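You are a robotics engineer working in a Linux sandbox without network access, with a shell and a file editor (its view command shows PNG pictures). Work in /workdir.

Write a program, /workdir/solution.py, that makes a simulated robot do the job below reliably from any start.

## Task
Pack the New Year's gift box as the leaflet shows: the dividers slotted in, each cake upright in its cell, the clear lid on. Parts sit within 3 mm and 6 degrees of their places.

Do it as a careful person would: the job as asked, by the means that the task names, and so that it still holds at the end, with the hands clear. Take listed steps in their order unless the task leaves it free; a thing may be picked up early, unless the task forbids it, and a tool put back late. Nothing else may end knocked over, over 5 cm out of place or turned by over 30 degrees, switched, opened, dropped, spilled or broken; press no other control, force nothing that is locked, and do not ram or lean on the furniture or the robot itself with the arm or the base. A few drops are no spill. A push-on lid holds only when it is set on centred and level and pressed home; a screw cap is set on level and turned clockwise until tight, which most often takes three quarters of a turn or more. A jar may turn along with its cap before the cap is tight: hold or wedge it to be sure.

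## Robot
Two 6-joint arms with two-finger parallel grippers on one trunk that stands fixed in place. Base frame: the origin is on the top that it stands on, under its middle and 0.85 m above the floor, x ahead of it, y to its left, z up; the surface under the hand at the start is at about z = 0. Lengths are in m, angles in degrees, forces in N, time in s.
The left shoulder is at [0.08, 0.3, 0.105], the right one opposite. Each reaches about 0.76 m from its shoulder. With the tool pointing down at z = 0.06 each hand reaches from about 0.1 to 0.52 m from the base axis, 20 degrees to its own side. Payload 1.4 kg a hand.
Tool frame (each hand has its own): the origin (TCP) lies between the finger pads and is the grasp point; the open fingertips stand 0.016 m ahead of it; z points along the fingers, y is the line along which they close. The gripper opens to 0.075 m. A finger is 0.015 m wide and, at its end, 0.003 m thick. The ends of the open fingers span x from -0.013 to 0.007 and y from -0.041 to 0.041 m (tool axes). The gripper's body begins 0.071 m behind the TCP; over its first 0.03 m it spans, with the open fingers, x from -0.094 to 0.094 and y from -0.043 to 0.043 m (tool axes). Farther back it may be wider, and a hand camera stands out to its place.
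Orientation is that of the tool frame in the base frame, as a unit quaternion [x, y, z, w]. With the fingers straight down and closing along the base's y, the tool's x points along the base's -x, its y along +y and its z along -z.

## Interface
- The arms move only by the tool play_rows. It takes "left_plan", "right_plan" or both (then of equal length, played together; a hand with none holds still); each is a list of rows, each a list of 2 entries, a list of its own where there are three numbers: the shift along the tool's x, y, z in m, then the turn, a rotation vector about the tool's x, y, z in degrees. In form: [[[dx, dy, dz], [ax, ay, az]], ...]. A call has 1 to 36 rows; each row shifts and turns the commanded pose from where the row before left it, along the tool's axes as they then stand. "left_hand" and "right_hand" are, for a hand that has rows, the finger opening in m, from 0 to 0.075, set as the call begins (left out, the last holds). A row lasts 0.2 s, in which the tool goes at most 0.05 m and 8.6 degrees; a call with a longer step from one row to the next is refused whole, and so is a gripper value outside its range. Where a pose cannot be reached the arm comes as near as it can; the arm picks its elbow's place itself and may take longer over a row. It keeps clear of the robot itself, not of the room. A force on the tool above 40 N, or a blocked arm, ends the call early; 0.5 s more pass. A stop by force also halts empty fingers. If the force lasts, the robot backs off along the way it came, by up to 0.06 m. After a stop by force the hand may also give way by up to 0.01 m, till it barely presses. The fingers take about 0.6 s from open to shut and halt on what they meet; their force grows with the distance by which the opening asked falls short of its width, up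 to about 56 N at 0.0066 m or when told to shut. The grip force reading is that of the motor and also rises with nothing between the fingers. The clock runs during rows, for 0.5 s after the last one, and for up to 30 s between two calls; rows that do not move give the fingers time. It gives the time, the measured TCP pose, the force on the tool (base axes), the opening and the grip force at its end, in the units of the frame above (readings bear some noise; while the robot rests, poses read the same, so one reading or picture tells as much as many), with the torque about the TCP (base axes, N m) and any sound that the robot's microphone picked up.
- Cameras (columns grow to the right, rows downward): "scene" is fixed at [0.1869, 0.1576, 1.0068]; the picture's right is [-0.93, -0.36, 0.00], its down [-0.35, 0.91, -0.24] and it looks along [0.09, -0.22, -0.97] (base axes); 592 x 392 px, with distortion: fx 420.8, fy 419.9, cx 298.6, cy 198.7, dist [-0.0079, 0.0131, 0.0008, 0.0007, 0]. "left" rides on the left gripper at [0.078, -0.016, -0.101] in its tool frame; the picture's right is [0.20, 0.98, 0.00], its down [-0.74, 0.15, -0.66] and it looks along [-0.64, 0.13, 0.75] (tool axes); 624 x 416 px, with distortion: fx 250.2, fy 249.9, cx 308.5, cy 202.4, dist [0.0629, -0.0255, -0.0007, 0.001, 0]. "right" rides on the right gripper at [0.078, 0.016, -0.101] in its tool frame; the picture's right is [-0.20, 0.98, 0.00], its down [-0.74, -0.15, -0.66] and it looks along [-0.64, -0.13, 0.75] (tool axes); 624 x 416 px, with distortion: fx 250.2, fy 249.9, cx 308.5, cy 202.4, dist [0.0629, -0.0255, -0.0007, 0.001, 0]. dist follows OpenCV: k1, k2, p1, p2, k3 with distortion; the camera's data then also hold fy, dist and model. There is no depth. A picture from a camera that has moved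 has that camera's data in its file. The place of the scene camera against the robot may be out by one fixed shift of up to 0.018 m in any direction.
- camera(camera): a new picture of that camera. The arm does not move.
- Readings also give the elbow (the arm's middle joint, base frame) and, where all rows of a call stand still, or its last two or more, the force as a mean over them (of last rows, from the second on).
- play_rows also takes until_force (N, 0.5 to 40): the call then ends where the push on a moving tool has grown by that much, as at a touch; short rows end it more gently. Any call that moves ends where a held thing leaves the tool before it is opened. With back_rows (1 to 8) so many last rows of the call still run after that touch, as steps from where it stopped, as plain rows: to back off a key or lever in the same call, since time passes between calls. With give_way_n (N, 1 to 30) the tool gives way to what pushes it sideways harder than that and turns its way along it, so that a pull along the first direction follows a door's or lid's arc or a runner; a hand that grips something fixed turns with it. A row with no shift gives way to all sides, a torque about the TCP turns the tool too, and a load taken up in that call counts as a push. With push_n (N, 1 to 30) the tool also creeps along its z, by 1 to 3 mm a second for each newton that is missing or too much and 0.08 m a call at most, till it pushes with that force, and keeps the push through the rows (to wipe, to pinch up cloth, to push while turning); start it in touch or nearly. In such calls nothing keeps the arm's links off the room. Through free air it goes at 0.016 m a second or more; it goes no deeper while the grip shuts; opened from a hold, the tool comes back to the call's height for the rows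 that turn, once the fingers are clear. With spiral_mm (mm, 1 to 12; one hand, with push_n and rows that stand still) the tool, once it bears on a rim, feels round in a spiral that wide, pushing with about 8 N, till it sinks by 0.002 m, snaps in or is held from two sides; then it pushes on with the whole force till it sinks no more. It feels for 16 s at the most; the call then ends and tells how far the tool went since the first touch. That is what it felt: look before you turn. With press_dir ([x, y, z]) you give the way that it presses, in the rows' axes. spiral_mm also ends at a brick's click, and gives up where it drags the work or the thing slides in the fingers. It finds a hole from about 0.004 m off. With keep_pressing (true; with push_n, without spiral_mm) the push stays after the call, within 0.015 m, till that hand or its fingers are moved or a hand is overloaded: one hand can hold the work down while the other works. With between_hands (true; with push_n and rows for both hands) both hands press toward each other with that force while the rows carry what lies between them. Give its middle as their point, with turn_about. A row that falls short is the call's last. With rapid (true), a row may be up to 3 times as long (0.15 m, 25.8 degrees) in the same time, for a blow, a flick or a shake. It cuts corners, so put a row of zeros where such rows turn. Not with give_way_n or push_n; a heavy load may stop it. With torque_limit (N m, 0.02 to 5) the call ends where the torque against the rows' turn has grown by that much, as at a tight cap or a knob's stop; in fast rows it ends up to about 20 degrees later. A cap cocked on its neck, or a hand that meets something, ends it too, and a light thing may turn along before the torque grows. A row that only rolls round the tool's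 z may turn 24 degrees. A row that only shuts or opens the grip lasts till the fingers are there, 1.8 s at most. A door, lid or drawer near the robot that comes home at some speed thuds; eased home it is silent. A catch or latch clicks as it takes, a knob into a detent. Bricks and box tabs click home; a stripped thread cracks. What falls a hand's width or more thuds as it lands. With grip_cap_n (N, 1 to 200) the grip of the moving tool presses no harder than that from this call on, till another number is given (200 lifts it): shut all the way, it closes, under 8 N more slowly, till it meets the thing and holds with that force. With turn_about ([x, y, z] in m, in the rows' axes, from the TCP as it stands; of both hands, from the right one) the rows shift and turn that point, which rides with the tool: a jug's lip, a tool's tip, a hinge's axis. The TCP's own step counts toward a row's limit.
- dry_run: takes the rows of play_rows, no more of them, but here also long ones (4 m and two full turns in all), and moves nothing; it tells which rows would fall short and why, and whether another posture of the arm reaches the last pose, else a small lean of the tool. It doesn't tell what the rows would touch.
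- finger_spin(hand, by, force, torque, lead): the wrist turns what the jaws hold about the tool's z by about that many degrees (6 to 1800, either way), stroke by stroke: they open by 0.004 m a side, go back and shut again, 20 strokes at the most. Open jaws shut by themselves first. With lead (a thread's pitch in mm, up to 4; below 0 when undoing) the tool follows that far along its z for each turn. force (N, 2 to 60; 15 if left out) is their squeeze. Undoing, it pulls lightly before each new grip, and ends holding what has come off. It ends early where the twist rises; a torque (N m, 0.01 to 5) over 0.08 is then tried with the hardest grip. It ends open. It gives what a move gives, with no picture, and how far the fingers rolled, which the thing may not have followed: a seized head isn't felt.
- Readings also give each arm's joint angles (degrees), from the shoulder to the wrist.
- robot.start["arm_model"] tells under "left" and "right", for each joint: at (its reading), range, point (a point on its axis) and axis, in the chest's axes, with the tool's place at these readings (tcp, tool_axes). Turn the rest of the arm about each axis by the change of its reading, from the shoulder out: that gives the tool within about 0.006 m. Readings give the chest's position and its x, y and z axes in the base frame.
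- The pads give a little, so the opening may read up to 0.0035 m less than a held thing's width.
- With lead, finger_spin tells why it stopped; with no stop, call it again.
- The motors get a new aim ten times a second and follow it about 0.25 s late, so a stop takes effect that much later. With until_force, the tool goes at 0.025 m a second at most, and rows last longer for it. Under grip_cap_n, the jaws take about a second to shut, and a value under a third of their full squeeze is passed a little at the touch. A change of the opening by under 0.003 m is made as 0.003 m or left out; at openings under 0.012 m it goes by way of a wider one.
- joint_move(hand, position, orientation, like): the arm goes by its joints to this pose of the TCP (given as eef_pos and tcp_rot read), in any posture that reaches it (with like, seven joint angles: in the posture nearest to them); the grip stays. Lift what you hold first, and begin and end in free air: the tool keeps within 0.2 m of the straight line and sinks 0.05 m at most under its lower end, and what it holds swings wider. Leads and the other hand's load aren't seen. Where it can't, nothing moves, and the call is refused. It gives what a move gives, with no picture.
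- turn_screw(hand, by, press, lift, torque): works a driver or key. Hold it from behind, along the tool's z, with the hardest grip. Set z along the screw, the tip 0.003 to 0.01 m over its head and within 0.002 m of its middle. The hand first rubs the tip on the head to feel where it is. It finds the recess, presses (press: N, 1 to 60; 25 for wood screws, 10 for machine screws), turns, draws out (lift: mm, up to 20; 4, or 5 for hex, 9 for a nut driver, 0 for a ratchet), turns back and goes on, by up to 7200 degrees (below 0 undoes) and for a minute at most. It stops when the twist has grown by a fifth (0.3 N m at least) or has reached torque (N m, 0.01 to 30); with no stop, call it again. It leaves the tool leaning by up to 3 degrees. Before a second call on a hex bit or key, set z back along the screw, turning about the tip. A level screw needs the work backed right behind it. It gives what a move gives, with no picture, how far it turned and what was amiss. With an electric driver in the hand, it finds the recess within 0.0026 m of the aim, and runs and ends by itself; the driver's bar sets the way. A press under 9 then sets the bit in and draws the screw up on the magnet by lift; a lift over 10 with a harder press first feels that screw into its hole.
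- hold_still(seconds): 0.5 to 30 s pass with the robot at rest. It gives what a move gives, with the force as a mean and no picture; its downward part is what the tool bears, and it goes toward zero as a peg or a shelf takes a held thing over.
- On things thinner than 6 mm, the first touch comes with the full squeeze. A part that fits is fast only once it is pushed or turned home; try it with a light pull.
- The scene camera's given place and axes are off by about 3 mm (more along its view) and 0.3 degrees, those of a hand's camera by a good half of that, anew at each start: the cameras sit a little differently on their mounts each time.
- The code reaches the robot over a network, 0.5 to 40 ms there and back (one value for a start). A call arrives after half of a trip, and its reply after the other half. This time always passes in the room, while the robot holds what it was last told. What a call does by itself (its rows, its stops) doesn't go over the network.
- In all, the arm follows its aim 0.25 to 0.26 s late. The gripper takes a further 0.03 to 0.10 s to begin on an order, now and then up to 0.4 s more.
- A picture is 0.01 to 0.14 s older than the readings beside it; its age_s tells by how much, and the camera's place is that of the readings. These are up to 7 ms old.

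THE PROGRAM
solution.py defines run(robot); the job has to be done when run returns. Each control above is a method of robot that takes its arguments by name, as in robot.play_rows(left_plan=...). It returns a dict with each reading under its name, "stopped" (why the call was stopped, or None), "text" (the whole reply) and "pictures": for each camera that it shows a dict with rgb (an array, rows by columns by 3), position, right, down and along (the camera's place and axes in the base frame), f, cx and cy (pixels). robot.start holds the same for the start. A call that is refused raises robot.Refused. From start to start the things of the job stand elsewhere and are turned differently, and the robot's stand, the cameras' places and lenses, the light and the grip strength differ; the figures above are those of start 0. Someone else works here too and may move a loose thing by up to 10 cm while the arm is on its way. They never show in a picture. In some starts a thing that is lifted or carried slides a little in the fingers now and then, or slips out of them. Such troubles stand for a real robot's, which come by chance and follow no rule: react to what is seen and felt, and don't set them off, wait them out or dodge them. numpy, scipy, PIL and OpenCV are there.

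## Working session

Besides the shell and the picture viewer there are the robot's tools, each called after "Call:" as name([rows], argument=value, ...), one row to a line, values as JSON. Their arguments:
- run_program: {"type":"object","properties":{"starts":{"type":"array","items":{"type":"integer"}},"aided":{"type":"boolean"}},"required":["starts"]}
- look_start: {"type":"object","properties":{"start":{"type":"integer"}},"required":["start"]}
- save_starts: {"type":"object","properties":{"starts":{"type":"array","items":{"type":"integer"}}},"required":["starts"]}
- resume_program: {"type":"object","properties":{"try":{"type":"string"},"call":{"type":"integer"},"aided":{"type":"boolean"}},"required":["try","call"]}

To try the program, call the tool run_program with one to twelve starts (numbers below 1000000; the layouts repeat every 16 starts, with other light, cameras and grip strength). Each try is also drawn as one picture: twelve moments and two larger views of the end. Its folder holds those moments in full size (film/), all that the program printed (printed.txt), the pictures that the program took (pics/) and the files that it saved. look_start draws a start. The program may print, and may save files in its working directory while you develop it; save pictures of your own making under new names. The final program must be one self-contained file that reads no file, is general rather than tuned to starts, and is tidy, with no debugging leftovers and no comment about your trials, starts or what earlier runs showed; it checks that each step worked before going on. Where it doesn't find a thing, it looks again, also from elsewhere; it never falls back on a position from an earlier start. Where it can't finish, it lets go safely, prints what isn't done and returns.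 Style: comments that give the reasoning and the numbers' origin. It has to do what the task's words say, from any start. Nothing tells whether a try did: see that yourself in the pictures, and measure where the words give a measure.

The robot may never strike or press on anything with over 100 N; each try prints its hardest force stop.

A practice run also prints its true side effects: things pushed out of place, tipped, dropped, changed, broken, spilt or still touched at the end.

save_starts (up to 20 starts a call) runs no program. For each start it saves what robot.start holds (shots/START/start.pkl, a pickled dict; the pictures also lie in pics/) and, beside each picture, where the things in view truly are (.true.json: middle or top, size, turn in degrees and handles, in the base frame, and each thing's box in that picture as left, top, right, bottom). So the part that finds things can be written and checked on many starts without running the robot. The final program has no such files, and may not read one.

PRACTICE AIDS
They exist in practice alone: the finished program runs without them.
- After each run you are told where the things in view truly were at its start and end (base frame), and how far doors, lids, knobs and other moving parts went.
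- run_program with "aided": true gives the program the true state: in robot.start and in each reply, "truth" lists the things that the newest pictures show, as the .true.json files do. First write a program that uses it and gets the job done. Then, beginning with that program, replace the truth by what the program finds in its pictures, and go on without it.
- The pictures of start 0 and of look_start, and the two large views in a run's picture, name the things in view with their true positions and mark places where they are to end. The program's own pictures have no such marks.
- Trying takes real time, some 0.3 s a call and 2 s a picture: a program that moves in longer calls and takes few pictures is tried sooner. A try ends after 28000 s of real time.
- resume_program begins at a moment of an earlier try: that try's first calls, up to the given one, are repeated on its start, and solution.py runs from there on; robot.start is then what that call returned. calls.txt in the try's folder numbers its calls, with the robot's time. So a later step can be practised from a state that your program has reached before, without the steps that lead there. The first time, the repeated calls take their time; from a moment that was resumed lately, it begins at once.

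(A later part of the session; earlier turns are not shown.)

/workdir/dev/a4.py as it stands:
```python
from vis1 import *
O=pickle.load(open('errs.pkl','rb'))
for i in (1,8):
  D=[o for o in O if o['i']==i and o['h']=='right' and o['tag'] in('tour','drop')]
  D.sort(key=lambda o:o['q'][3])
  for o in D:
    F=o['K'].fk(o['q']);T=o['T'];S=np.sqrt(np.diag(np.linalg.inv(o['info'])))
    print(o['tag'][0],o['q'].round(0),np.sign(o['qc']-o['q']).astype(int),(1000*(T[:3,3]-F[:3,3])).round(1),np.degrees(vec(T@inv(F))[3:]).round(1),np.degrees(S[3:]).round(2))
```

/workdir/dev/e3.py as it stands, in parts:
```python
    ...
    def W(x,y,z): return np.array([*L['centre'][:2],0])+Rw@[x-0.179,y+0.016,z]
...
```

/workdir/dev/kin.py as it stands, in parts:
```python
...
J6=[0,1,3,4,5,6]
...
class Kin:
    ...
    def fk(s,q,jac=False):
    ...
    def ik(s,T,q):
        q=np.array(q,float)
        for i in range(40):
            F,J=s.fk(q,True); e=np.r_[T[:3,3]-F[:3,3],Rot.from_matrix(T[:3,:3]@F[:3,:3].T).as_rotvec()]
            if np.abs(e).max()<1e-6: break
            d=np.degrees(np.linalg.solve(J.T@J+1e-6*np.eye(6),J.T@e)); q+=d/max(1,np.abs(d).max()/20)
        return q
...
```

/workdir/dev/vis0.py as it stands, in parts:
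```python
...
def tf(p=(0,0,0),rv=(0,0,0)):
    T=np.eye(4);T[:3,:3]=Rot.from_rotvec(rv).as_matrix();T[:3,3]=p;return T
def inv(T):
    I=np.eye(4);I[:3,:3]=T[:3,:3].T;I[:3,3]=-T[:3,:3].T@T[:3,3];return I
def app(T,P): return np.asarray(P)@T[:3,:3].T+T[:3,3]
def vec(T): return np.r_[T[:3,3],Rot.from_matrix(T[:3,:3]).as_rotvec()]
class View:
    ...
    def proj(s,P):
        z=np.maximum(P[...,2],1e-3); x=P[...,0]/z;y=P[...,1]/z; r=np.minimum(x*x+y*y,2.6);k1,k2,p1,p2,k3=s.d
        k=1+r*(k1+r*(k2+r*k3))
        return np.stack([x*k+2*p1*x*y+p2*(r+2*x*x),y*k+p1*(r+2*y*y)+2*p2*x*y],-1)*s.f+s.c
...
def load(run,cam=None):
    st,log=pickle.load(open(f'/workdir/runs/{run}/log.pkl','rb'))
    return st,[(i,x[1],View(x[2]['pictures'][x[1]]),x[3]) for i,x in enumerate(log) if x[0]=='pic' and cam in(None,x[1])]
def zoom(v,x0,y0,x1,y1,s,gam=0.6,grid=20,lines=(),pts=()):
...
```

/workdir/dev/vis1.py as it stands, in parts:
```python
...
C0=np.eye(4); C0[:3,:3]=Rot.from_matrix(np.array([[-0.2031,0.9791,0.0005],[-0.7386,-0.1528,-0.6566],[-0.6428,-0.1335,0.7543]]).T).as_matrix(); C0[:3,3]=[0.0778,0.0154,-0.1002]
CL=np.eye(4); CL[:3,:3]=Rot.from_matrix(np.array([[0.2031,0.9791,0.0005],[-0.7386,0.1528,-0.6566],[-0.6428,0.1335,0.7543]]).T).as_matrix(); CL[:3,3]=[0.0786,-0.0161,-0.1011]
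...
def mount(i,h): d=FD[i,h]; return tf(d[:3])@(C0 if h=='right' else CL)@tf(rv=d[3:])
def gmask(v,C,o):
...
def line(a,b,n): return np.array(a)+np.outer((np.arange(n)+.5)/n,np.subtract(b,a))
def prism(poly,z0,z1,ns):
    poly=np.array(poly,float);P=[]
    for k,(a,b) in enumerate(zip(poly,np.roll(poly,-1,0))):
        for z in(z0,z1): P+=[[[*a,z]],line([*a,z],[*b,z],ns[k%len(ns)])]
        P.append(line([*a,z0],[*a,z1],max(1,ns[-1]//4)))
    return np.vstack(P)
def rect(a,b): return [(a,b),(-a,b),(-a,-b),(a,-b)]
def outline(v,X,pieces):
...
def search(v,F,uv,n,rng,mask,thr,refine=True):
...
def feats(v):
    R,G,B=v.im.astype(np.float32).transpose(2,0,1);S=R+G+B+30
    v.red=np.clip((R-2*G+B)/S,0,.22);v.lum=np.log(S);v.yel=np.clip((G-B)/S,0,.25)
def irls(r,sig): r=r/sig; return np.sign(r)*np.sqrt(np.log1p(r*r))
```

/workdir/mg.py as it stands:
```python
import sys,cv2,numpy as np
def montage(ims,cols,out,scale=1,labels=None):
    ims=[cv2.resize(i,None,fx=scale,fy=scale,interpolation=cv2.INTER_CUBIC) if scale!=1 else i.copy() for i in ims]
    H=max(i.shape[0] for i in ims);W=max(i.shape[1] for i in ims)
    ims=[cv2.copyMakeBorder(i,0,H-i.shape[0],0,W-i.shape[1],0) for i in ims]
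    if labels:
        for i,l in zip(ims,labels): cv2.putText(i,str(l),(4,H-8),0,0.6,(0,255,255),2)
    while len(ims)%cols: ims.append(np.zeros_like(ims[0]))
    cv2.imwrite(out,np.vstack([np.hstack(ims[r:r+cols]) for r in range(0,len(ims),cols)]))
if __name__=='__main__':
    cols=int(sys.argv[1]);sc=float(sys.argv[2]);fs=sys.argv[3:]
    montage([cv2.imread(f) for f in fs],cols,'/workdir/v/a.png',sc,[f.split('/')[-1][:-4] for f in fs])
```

View /workdir/v/a.png

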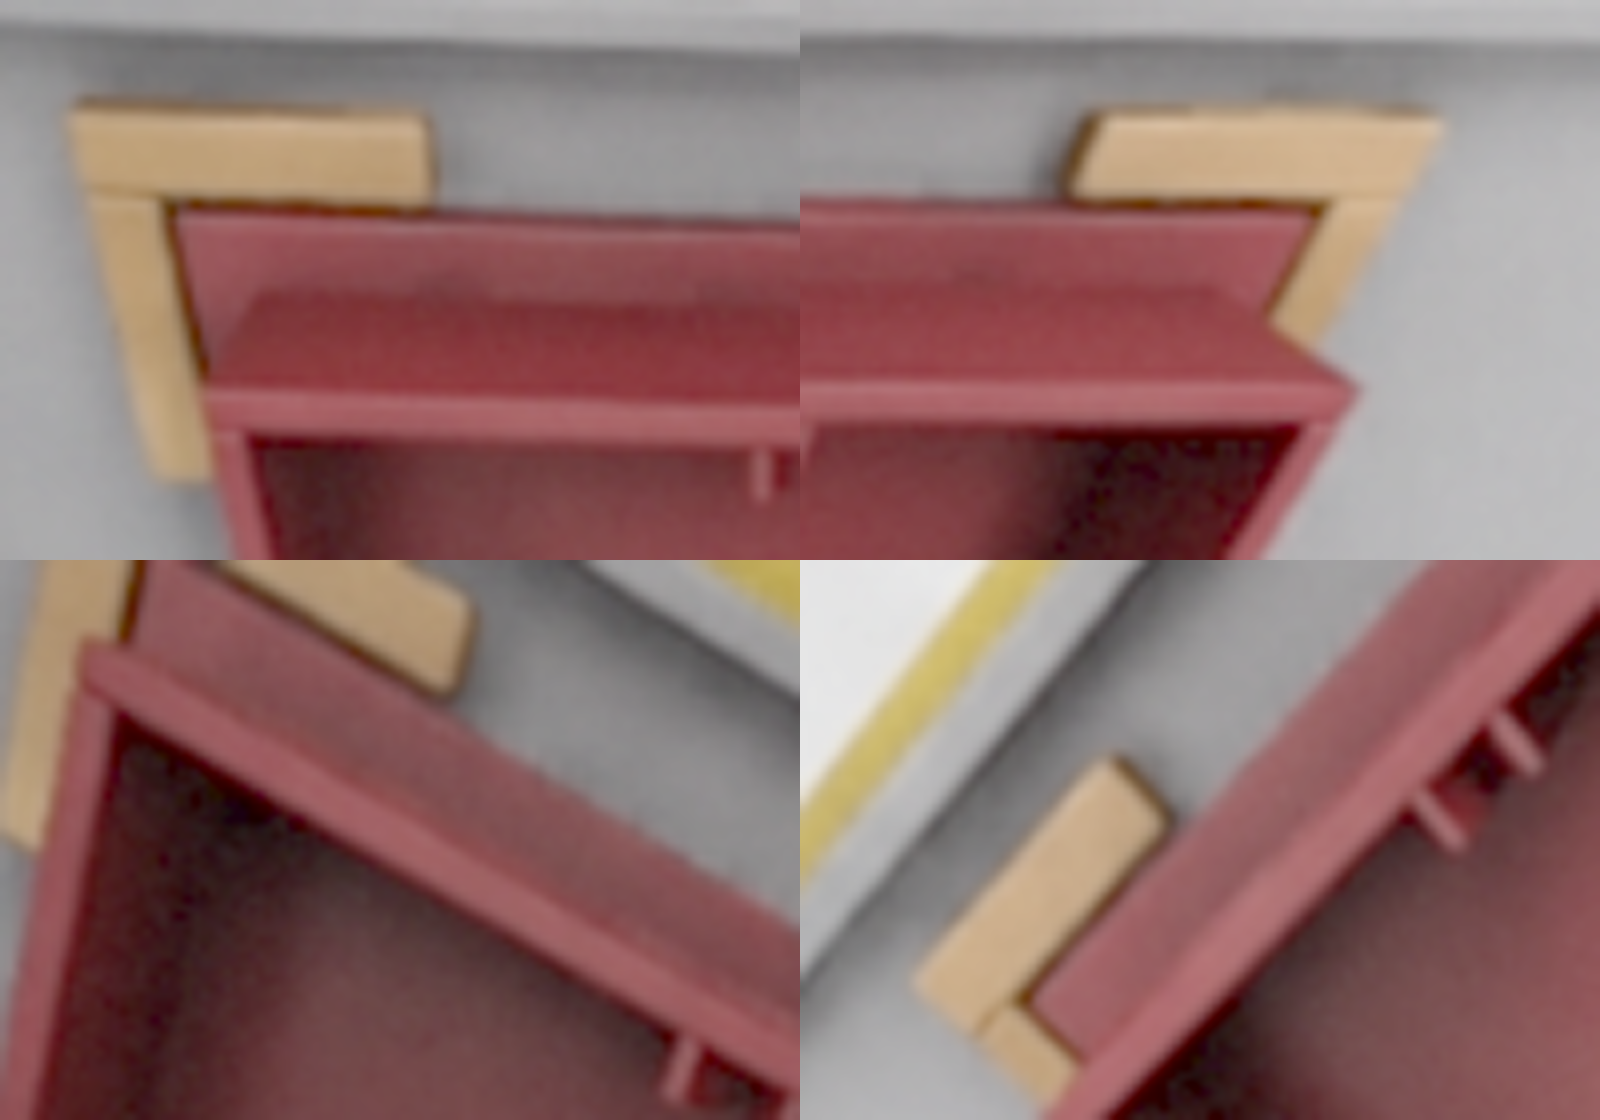

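```bash
cd /workdir/dev && cat > boxfit3.py <<'E'
from vis1 import *
A_,B_,H_=.0465,.0905,.027
def ring(a,b,z,cut=.004):
    R=np.array(rect(a,b));P=[];Tn=[]
    for k in range(4):
        p,q=R[k],R[(k+1)%4];t=(q-p)/np.linalg.norm(q-p);n=int(np.linalg.norm(q-p)/.004)
        P.append(line([*(p+t*cut),z],[*(q-t*cut),z],n));Tn.append(np.tile([*t,0],(n,1)))
    return np.vstack(P),np.vstack(Tn)
PO,TO=ring(A_,B_,H_);PI,TI=ring(A_-.003,B_-.003,H_)
pcs=[prism(rect(A_,B_),.003,H_,[20,40,20,40]),prism(rect(.0525,.0965),0,.003,[20,40,20,40])];PS=np.vstack(pcs)
ALL=np.vstack([PS,PO,PI]);KIND=np.r_[np.zeros(len(PS)),np.ones(len(PO)),2*np.ones(len(PI))]
def normals(v,X,P,T):
    uv=v.proj(app(X,P));t=v.proj(app(X,P+T*1e-4))-uv;t/=np.linalg.norm(t,axis=1)[:,None];return uv,np.c_[t[:,1],-t[:,0]]
def meas(d,rng):
    v,X=d['v'],d['X'];idx,n=outline(v,X,pcs)
    if rng<3: k=PS[idx,2]>H_-1e-6;idx,n=idx[k],n[k]
    q,ok=search(v,v.red,v.proj(app(X,PS[idx])),n,rng,d['m'],0.015,rng<5)
    I,Q,N=idx[ok],q[ok],n[ok]
    if rng<5:
        uv,n=normals(v,X,PI,TI);q,ok=search(v,v.lum,uv,n,min(rng,2.5),d['m'],0.04,True)
        I=np.r_[I,len(PS)+len(PO)+np.nonzero(ok)[0]];Q=np.vstack([Q,q[ok]]);N=np.vstack([N,n[ok]])
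    d['M']=I,Q,N
def res(d,x): I,Q,N=d['M'];return ((d['v'].proj(app(d['X']@tf(x[:3],x[3:]),ALL[I]))-Q)*N).sum(1)
out=[];E={};full=[]
for i,c,yaw in [(0,(.261,-.18),-11),(1,(.263,-.144),-6.2),(8,(.3,-.067),7),(14,(.29,-.069),7.4)]:
    st,log=pickle.load(open(f'/workdir/runs/005_start{i}/log.pkl','rb'));last={}
    for k,x in enumerate(log):
        if x[0]=='move': last[x[1]]=x;continue
        h=x[1];v=View(x[2]['pictures'][h]);r=x[3];feats(v);C=mount(i,h);B=tf([*c,.011],[0,0,np.radians(yaw)])
        K=Kin(st,h);q=np.array(r[h+'_joint angles'])[J6];qi=K.ik(v.T@inv(C0 if h=='right' else CL),q);q=(q+qi)/2
        d=dict(v=v,m=gmask(v,C,r[h+'_opening']));d['X']=inv(E.get((i,h),np.eye(4))@K.fk(q)@C)@B
        for rng in [30,15,8,4,2.5,2]:
            meas(d,rng);s=least_squares(lambda x:np.r_[irls(res(d,x),max(.5,rng/5)),x/[.02,.02,.02,.1,.1,.1]],np.zeros(6),x_scale=.01);x=s.x;d['X']=d['X']@tf(x[:3],x[3:])
        r=res(d,np.zeros(6));n=(abs(r)<.7).sum()
        if n>100 and n>.8*len(r):
            E[i,h]=B@inv(d['X'])@inv(C)@inv(K.fk(q));kd=KIND[d['M'][0]]
            out.append(dict(i=i,h=h,tag=last[h][4],q=q,qc=last[h][2],K=K,B=B,T=B@inv(d['X'])@inv(C),info=s.jac.T@s.jac,med=np.median(abs(r)),bias=[np.median(r[kd==0]),np.median(r[kd==2])],n=n))
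        else: print('bad',i,h,k,n,len(r))
print(np.median([o['med'] for o in out]),[np.median([o['bias'] for o in out if o['i']==i],0) for i in(0,1,8,14)])
pickle.dump(out,open('errs.pkl','wb'))
E
python3 boxfit3.py; python3 a4.py | head -30
```

```text
bad 0 right 197 92 98
bad 0 right 199 91 97
bad 0 left 229 141 180
bad 0 left 231 86 117
bad 0 left 233 81 113
bad 0 left 235 133 172
bad 0 left 237 107 142
bad 0 left 251 119 151
bad 0 left 261 110 138
bad 0 left 265 129 164
bad 1 right 203 133 169
bad 1 right 221 106 140
bad 1 right 223 107 139
bad 1 left 227 128 165
bad 1 left 239 100 113
bad 1 left 245 116 157
bad 8 right 211 123 157
bad 8 left 235 95 102
bad 8 left 237 111 141
bad 8 left 243 133 171
bad 8 left 263 96 115
bad 8 left 265 94 107
bad 14 right 201 131 166
bad 14 right 211 124 155
bad 14 left 235 87 94
bad 14 left 241 127 162
bad 14 left 243 117 156
bad 14 left 257 100 117
bad 14 left 259 98 119
bad 14 left 263 88 102
bad 14 left 265 86 97
0.14297703682676985 [array([0.05, 0.04]), array([0.04, 0.02]), array([0.04, 0.03]), array([0.04, 0.04])]
t [ 36.   1. 112.  60.  94.  10.] [ 1  1 -1 -1  1 -1] [ 1.  -6.2 -1.3] [-0.2  2.9  2.2] [0.14 0.12 0.07]
t [ 43.   2. 108.  61.  94.  21.] [ 1 -1  1 -1  1 -1] [ 1.6 -7.5 -1.7] [-0.8  2.9  2.1] [0.14 0.09 0.08]
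t [ 33.   3. 103.  63.  92.  32.] [ 1  1 -1 -1  1  1] [-0.8 -6.8 -1. ] [-0.3  2.3  2.4] [0.2  0.22 0.12]
t [ 40.   7. 106.  63.  91.  18.] [ 1 -1  1 -1  1  1] [ 2.1 -7.2 -0.7] [-0.4  2.9  2.2] [0.13 0.09 0.06]
t [ 31.   3. 106.  64.  82. -42.] [-1 -1  1 -1 -1 -1] [ 2.1 -2.4 -4.1] [0.4 3.3 2.1] [0.16 0.4  0.05]
t [ 23.   1. 109.  64.  95.  48.] [-1 -1  1 -1  1  1] [-2.5 -3.5 -0.8] [0.7 2.6 2.9] [0.22 0.36 0.11]
t [ 32.  -8. 117.  66.  92.  27.] [-1 -1  1 -1  1 -1] [-0.6 -9.8  1.2] [1.6 3.5 3.2] [0.22 0.16 0.1 ]
d [ 45.   9. 101.  66.  92. -18.] [ 1  1  1 -1 -1 -1] [ 5.4 -8.9 -1.4] [-0.4  4.7  2.2] [0.19 0.34 0.07]
t [ 33. -13. 115.  68.  86.  -6.] [-1 -1  1 -1 -1  1] [ 0.9 -4.  -1.5] [-0.   2.3  2.8] [0.17 0.24 0.09]
t [ 45.   9. 100.  68.  92. -17.] [ 1  1 -1  1 -1 -1] [ 3.2 -5.7 -2.3] [-0.4  2.1  2.1] [0.2  0.37 0.08]
d [ 23.   3. 105.  69.  87.  56.] [-1  1  1 -1 -1 -1] [ 0.2 -3.2 -0. ] [0.3 3.4 2.3] [0.23 0.3  0.08]
d [ 29.  -5. 112.  69.  89.  28.] [-1 -1  1 -1 -1  1] [ 0.3 -4.6 -0.5] [0.5 2.5 2.6] [0.2  0.13 0.08]
t [ 32.  -4. 112.  70.  88.  59.] [-1 -1  1  1 -1  1] [ 0.5 -5.4 -0.3] [0.2 2.6 2.7] [0.18 0.14 0.08]
t [ 24.  -3. 110.  70.  97.  58.] [ 1 -1  1 -1  1  1] [-0.9 -4.1 -0.4] [0.4 3.7 2.2] [0.29 0.39 0.16]
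t [ 22.   3. 104.  71.  87.  56.] [-1  1 -1  1 -1 -1] [ 1.2 -2.6 -0.6] [0.3 3.4 2.3] [0.24 0.33 0.08]
t [ 29.  -5. 109.  71.  89.  27.] [-1 -1  1  1 -1  1] [ 1.1 -4.4 -0.7] [0.4 2.4 2.7] [0.19 0.12 0.08]
d [39. 10. 95. 72. 92. 27.] [ 1  1  1 -1  1  1] [ 2.1 -7.3 -0.4] [-0.4  3.   2.1] [0.16 0.13 0.07]
t [ 25.   4. 105.  72.  91.   8.] [ 1  1 -1  1 -1 -1] [ 2.3 -4.  -0.3] [0.9 2.3 1.7] [0.12 0.17 0.04]
d [ 37.  15. 100.  73.  90.   8.] [-1  1  1 -1  1  1] [ 3.1 -3.7  1.1] [0.6 2.9 2.1] [0.13 0.12 0.05]
t [ 22.  -0. 104.  73.  94.  37.] [-1 -1 -1  1  1 -1] [-1.1 -2.3 -1. ] [1.2 2.4 2.4] [0.23 0.43 0.11]
t [39. 10. 93. 73. 92. 26.] [ 1  1 -1  1  1  1] [ 2.5 -6.3 -0.4] [-0.3  2.8  2.2] [0.17 0.14 0.07]
t [ 50.  12.  94.  74.  89. -13.] [ 1 -1  1 -1 -1 -1] [ 3.4 -6.8 -2.3] [-0.6  2.1  2. ] [0.27 0.41 0.13]
t [ 23.   8. 102.  74.  87.  54.] [-1 -1 -1  1 -1  1] [ 1.6 -2.8 -0.2] [0.8 3.3 2.4] [0.21 0.29 0.07]
t [ 37.  14. 100.  75.  90.   8.] [-1  1 -1  1  1  1] [ 3.2 -3.3  0.8] [0.7 2.9 2.2] [0.14 0.12 0.05]
d [33. 12. 91. 76. 93. 26.] [ 1  1  1 -1 -1 -1] [ 0.4 -6.6  0.6] [-0.2  2.5  2. ] [0.26 0.24 0.11]
t [ 31.   3. 106.  76.  89.  17.] [-1 -1  1  1 -1 -1] [ 3.  -3.4 -0.1] [0.7 2.5 2.1] [0.26 0.19 0.09]
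t [33. 12. 90. 77. 93. 26.] [ 1  1 -1  1 -1 -1] [ 1.4 -6.5  0.3] [0.3 2.4 2. ] [0.27 0.26 0.12]
d [32. 18. 88. 78. 89. 31.] [ 1  1  1 -1  1  1] [ 2.8 -5.4  0.3] [0.1 2.9 1.8] [0.22 0.17 0.07]
t [32. 18. 87. 80. 89. 30.] [ 1  1 -1  1  1  1] [ 3.6 -5.4  0.1] [0.6 2.8 2. ] [0.23 0.18 0.08]
d [48. 14. 96. 56. 98. 21.] [ 1  1  1 -1  1  1] [  2.7 -11.7  -3.1] [-2.4  2.  -0.7] [0.13 0.07 0.07]
```

```bash
cd /workdir/dev && cat > t.py <<'E'
from vis1 import *
# cross-section of flange: strip rectification
O=pickle.load(open('errs.pkl','rb'))
st,log=pickle.load(open('/workdir/runs/005_start1/log.pkl','rb'))
P=[(k,x) for k,x in enumerate(log) if x[0]=='pic' and x[1]=='right']
rows_=[]
for o in O:
    if o['i']!=1 or o['h']!='right' or o['tag'] not in('tour','drop'): continue
    k,x=min(P,key=lambda p:abs(np.array(p[1][3]['right_joint angles'])[J6]-o['q']).sum())
    v=View(x[2]['pictures']['right']);X=inv(o['T']@mount(1,'right'))@o['B'];c=inv(X)[:3,3]
    us=np.arange(-.070,-.036,.0001);ys=np.linspace(-.07,-.05,10)
    G=np.stack(np.broadcast_arrays(us[None],ys[:,None],.027),-1);uv=v.proj(app(X,G)).astype(np.float32)
    im=cv2.remap(v.raw,uv[...,0],uv[...,1],cv2.INTER_CUBIC).mean(0)
    sl=(c[0]+.0525)/(c[2]-.003)
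    s=np.tile((((im/255)**.55)*255).astype(np.uint8)[None,:,::-1],(12,1,1)).copy()
    for z,col in((0,(255,0,0)),(.003,(0,255,0)),(.006,(0,255,255))):
        u=-.0525+(c[0]+.0525)*(.027-z)/(c[2]-z);j=int((u+.070)/.0001)
        if 0<=j<len(us): s[:4,j]=col
    for u in(-.0465,-.0435): s[:4,int((u+.070)/.0001)]=255
    rows_.append((sl,k,s))
rows_.sort(key=lambda r:r[0]);print([(round(r[0],2),r[1]) for r in rows_])
cv2.imwrite('/workdir/v/a.png',cv2.resize(np.vstack([r[2] for r in rows_]),None,fx=3,fy=3,interpolation=0))
E
python3 t.py
```

```text
[(np.float64(-0.29), 193), (np.float64(-0.22), 163), (np.float64(-0.21), 167), (np.float64(-0.21), 219), (np.float64(-0.18), 171), (np.float64(-0.18), 165), (np.float64(-0.14), 209), (np.float64(-0.13), 211), (np.float64(-0.1), 195), (np.float64(-0.06), 191), (np.float64(-0.06), 189), (np.float64(-0.05), 169), (np.float64(-0.02), 205), (np.float64(-0.02), 207), (np.float64(-0.01), 177), (np.float64(-0.0), 217), (np.float64(0.01), 187), (np.float64(0.02), 179), (np.float64(0.03), 181), (np.float64(0.03), 183), (np.float64(0.06), 185), (np.float64(0.09), 213), (np.float64(0.1), 215), (np.float64(0.1), 197), (np.float64(0.12), 173), (np.float64(0.12), 175), (np.float64(0.14), 161), (np.float64(0.16), 199), (np.float64(0.43), 201)]
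```

View /workdir/v/a.png

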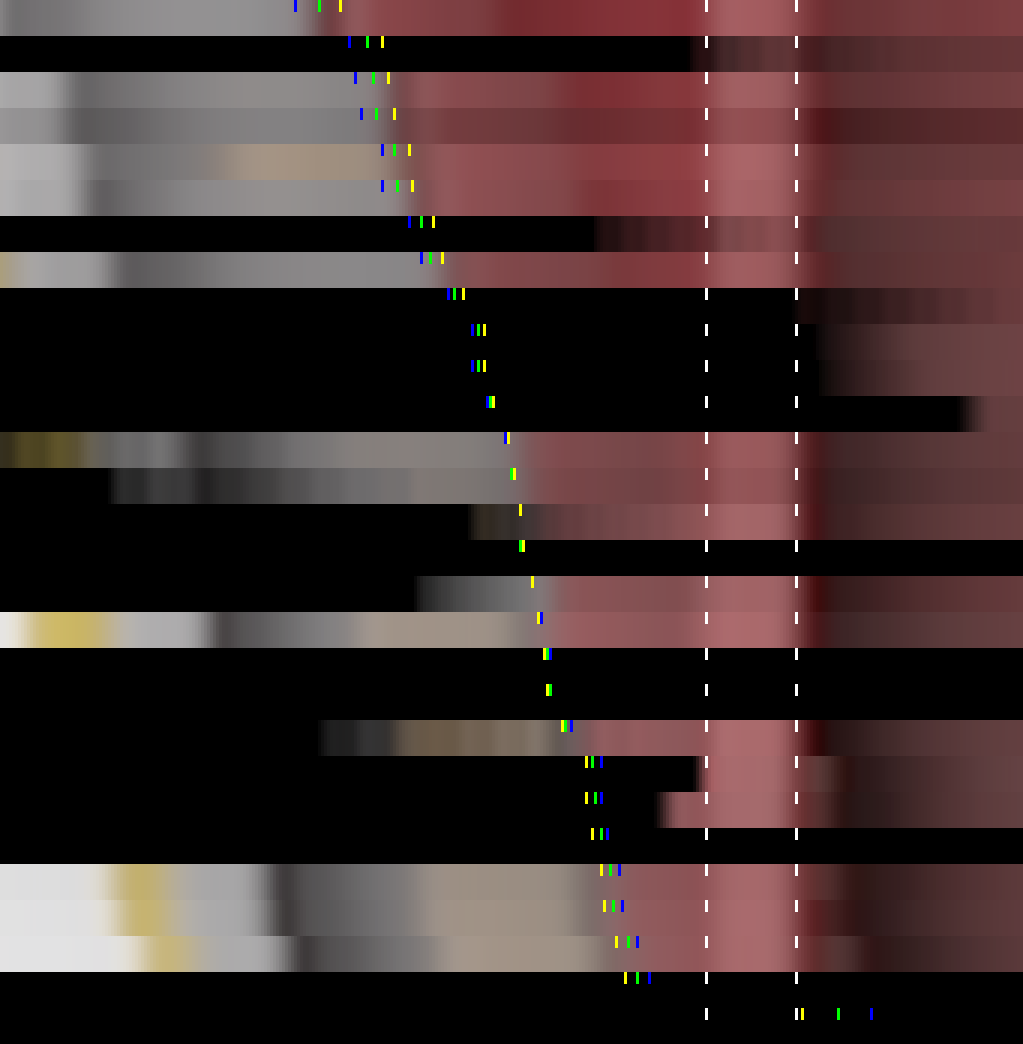

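```bash
cd /workdir/dev && sed -i 's/prism(rect(A_,B_),.003,H_/prism(rect(A_,B_),.0055,H_/; s/rect(.0525,.0965),0,.003/rect(.0521,.0961),0,.0055/; s/if rng<3: k=PS\[idx,2\]>H_-1e-6;/k=(PS[idx,2]>H_-1e-6)|(abs(PS[idx,0])<.028)|(abs(PS[idx,1])<.07)|(rng>10);/' boxfit3.py && python3 boxfit3.py | tail -12; cat > gp.py <<'E'
from vis1 import *
from scipy.optimize import minimize
from scipy.linalg import cho_factor,cho_solve,block_diag
O=pickle.load(open('errs.pkl','rb'))
def sk(p): return np.array([[0,-p[2],p[1]],[p[2],0,-p[0]],[-p[1],p[0],0]])
G=[]
for i in (0,1,8,14):
  for h in ('right','left'):
    D=[o for o in O if o['i']==i and o['h']==h and o['tag'] in('tour','drop')]
    if len(D)<3: continue
    K=D[0]['K'];q0=np.median([K.ik(o['T'],o['q'])-o['q'] for o in D],0)
    J=[];e=[];R=[];W=[];M=[]
    for o in D:
        F,j=K.fk(o['q']+q0,True);T=o['T'];j=j*np.pi/180;J.append(j);e.append(np.r_[T[:3,3]-F[:3,3],vec(T@inv(F))[3:]]+j@q0)
        Rb=o['B'][:3,:3];A=np.block([[Rb,-sk(T[:3,3]-o['B'][:3,3])@Rb],[np.zeros((3,3)),Rb]]);R.append(A@np.linalg.inv(o['info'])@A.T);W.append(A)
        Rt=T[:3,:3];M.append(block_diag(Rt,Rt))
    G.append(dict(q=np.array([o['q'] for o in D]),lag=np.array([o['qc']-o['q'] for o in D]),J=np.array(J),e=np.concatenate(e),R=block_diag(*R),W=np.vstack(W),M=np.vstack(M),i=i,h=h))
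names=['bl%d'%k for k in range(6)]+['own%d'%k for k in range(6)]+['lown','all','lall','white','Rs','mt','mr']
x0=np.log([.15]*6+[.3]*6+[40,.2,40,.05,1,.0004,.002])
def kern(g,p):
    q=g['q'];n=len(q);s=np.clip(g['lag']/.2,-1,1);d=q[:,None]-q[None]
    k=2.5**2+p[:6]**2*s[:,None]*s[None]+p[6:12]**2*np.exp(-.5*(d/p[12])**2)+p[13]**2*np.exp(-.5*((d/p[14])**2).sum(2))[...,None]+p[15]**2*np.eye(n)[...,None]
    Kf=np.einsum('aij,abj,bkj->aibk',g['J'],k,g['J'],optimize=True).reshape(6*n,6*n)
    return Kf+g['R']*p[16]**2+g['W']@np.diag([.0005,.0005,.0005,.001,.001,.006])**2@g['W'].T+g['M']@np.diag([p[17]]*3+[p[18]]*3)**2@g['M'].T
def nll(x):
    t=0
    for g in G:
        c=cho_factor(kern(g,np.exp(x)));t+=.5*g['e']@cho_solve(c,g['e'])+np.log(np.diag(c[0])).sum()
    return t+.5*((x-x0)**2).sum()/4
s=minimize(nll,x0,method='L-BFGS-B',options=dict(maxiter=40));p=np.exp(s.x);print(s.fun,{n:round(float(a),4) for n,a in zip(names,p)})
# leave-one-out
E=[]
for g in G:
    Ki=np.linalg.inv(kern(g,p));a=Ki@g['e']
    for k in range(len(g['q'])): sl=slice(6*k,6*k+6);E.append(np.linalg.solve(Ki[sl,sl],a[sl])*([1000]*3+[57.3]*3))
print('LOO rms',np.sqrt((np.array(E)**2).mean(0)),np.median(np.abs(E),0))
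E
time python3 gp.py
```

```text
bad 1 left 227 160 203
bad 1 left 245 139 184
bad 8 right 211 149 192
bad 8 left 237 135 171
bad 8 left 239 152 208
bad 8 left 243 133 171
bad 14 right 211 147 186
bad 14 left 239 150 199
bad 14 left 241 146 197
bad 14 left 243 134 180
bad 14 left 261 142 179
0.14494402037573131 [array([0.06, 0.06]), array([0.06, 0.04]), array([0.06, 0.05]), array([0.05, 0.05])]
-6288.698546549631 {'bl0': 0.1592, 'bl1': 0.0616, 'bl2': 0.0104, 'bl3': 0.1745, 'bl4': 0.1841, 'bl5': 0.1967, 'own0': 0.4759, 'own1': 0.4811, 'own2': 0.0909, 'own3': 0.6473, 'own4': 0.1302, 'own5': 0.0743, 'lown': 34.8826, 'all': 1.1022, 'lall': 198.6555, 'white': 0.0594, 'Rs': 2.1013, 'mt': 0.0023, 'mr': 0.0015}
LOO rms [0.93 0.69 0.54 0.33 0.47 0.24] [0.45 0.41 0.33 0.19 0.18 0.13]
real	0m5.624s
user	0m10.230s
sys	0m0.701s
```

```bash
cd /workdir/dev && sed "s/else: print('bad',i,h,k,n,len(r))/else: BAD.append(zoom(v,0,0,624,280,1.3,.55,grid=0,pts=[(d['M'][1][abs(r)<.7],(0,255,0)),(d['M'][1][abs(r)>=.7],(255,255,0)),(v.proj(app(d['X'],ALL[d['M'][0]]))[abs(r)>=.7],(0,255,255))]))/; s/^out=\[\]/BAD=[];out=[]/; s/^pickle.dump.*/montage(BAD[::2][:8],2,'..\/v\/a.png')/" boxfit3.py > t.py && python3 t.py
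```

```text
0.14494402037573131 [array([0.06, 0.06]), array([0.06, 0.04]), array([0.06, 0.05]), array([0.05, 0.05])]
```

View /workdir/v/a.png

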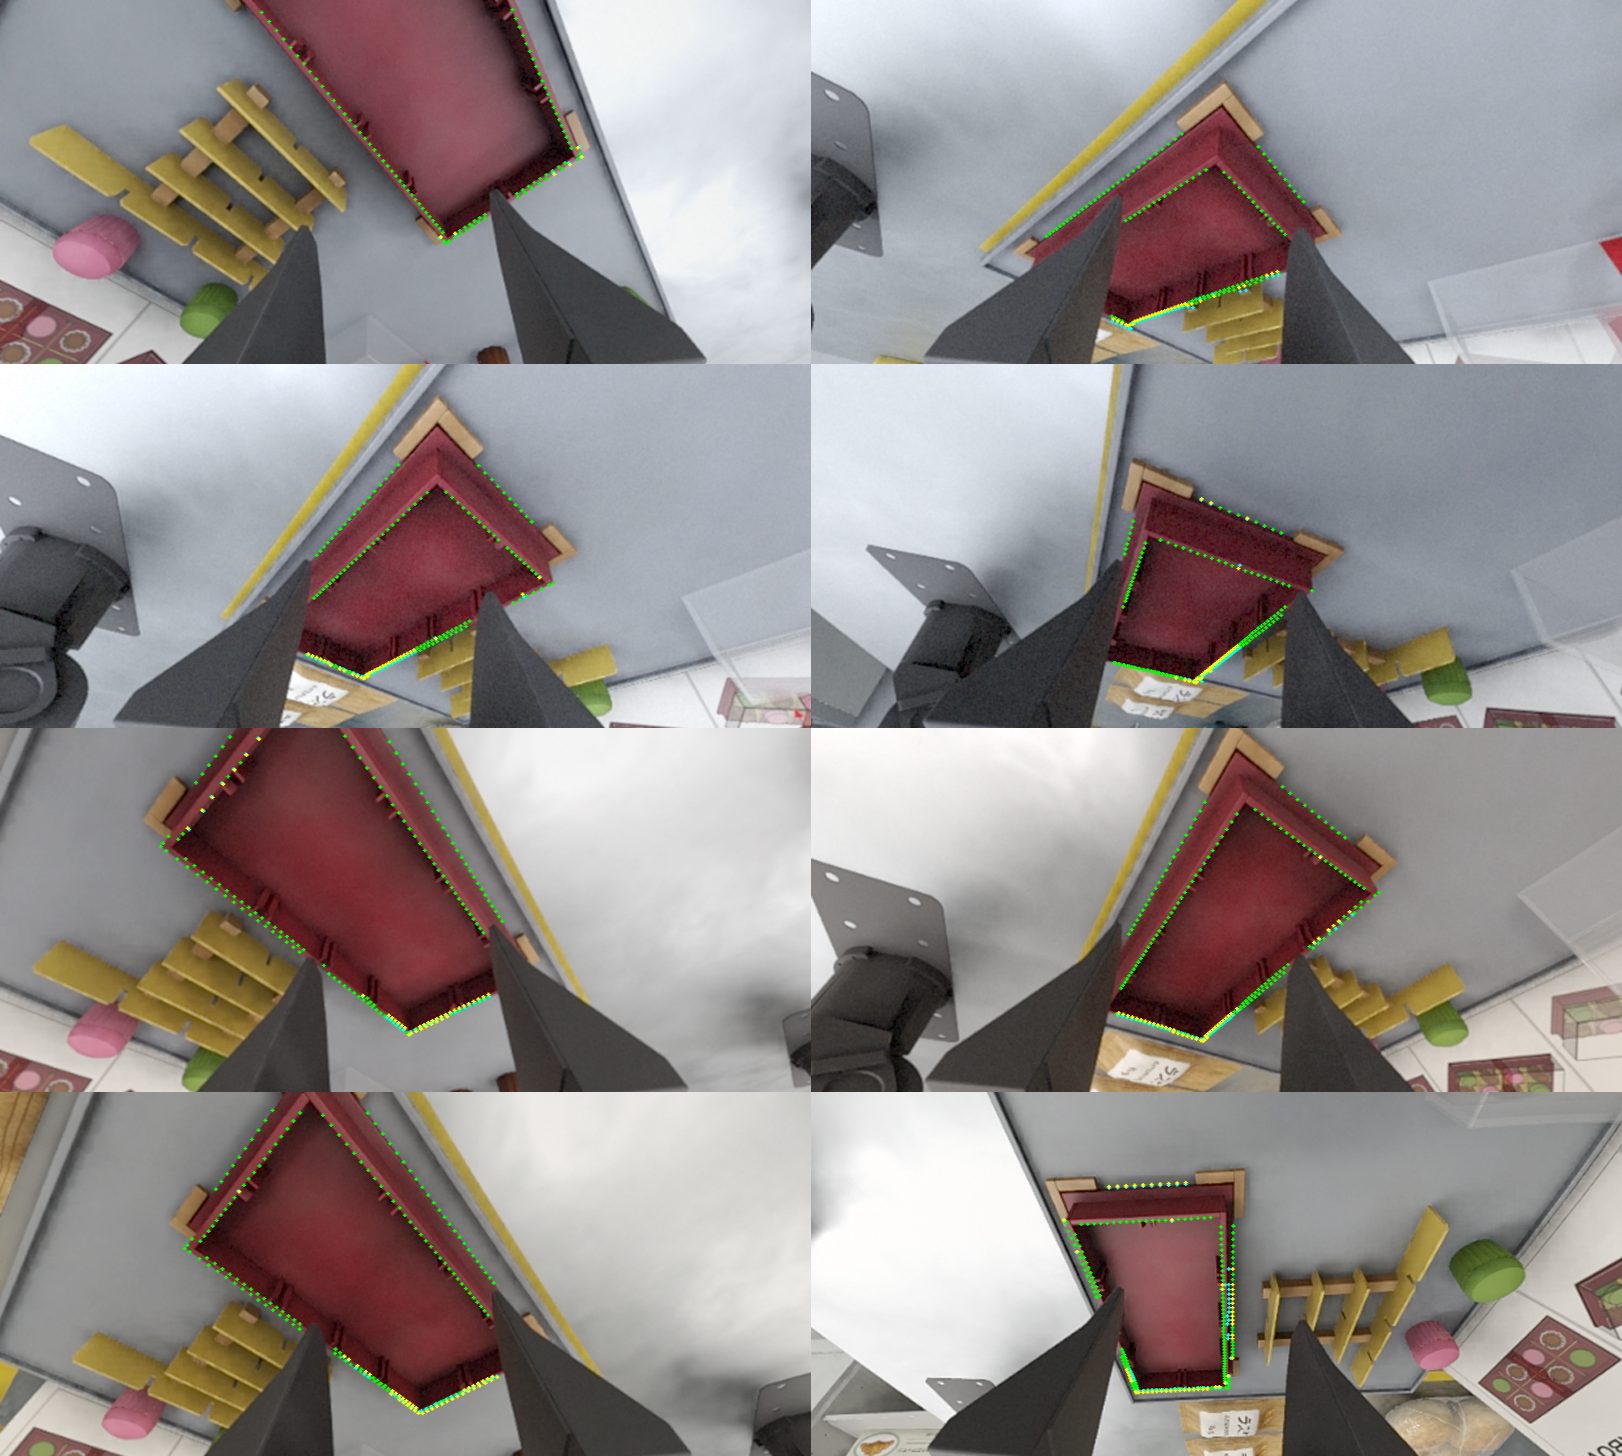

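```bash
cd /workdir && python3 mg.py 3 0.95 shots/{1,2,3,5,6,8,9,12,14}/pics/000_scene.png && cp v/a.png v/b.png; cd dev; cat > t.py <<'E'
from vis1 import *
st,P=load('004_start8')
d={i:v for i,c,v,r in P}
ims=[zoom(d[36],140,0,420,250,2.9,.6,grid=0),zoom(d[44],200,40,480,290,2.9,.6,grid=0),zoom(d[51],80,0,360,250,2.9,.6,grid=0),zoom(d[76],0,50,280,300,2.9,.6,grid=0)]
montage(ims,2,'/workdir/v/a.png',1)
E
python3 t.py
```

```text
(no output)
```

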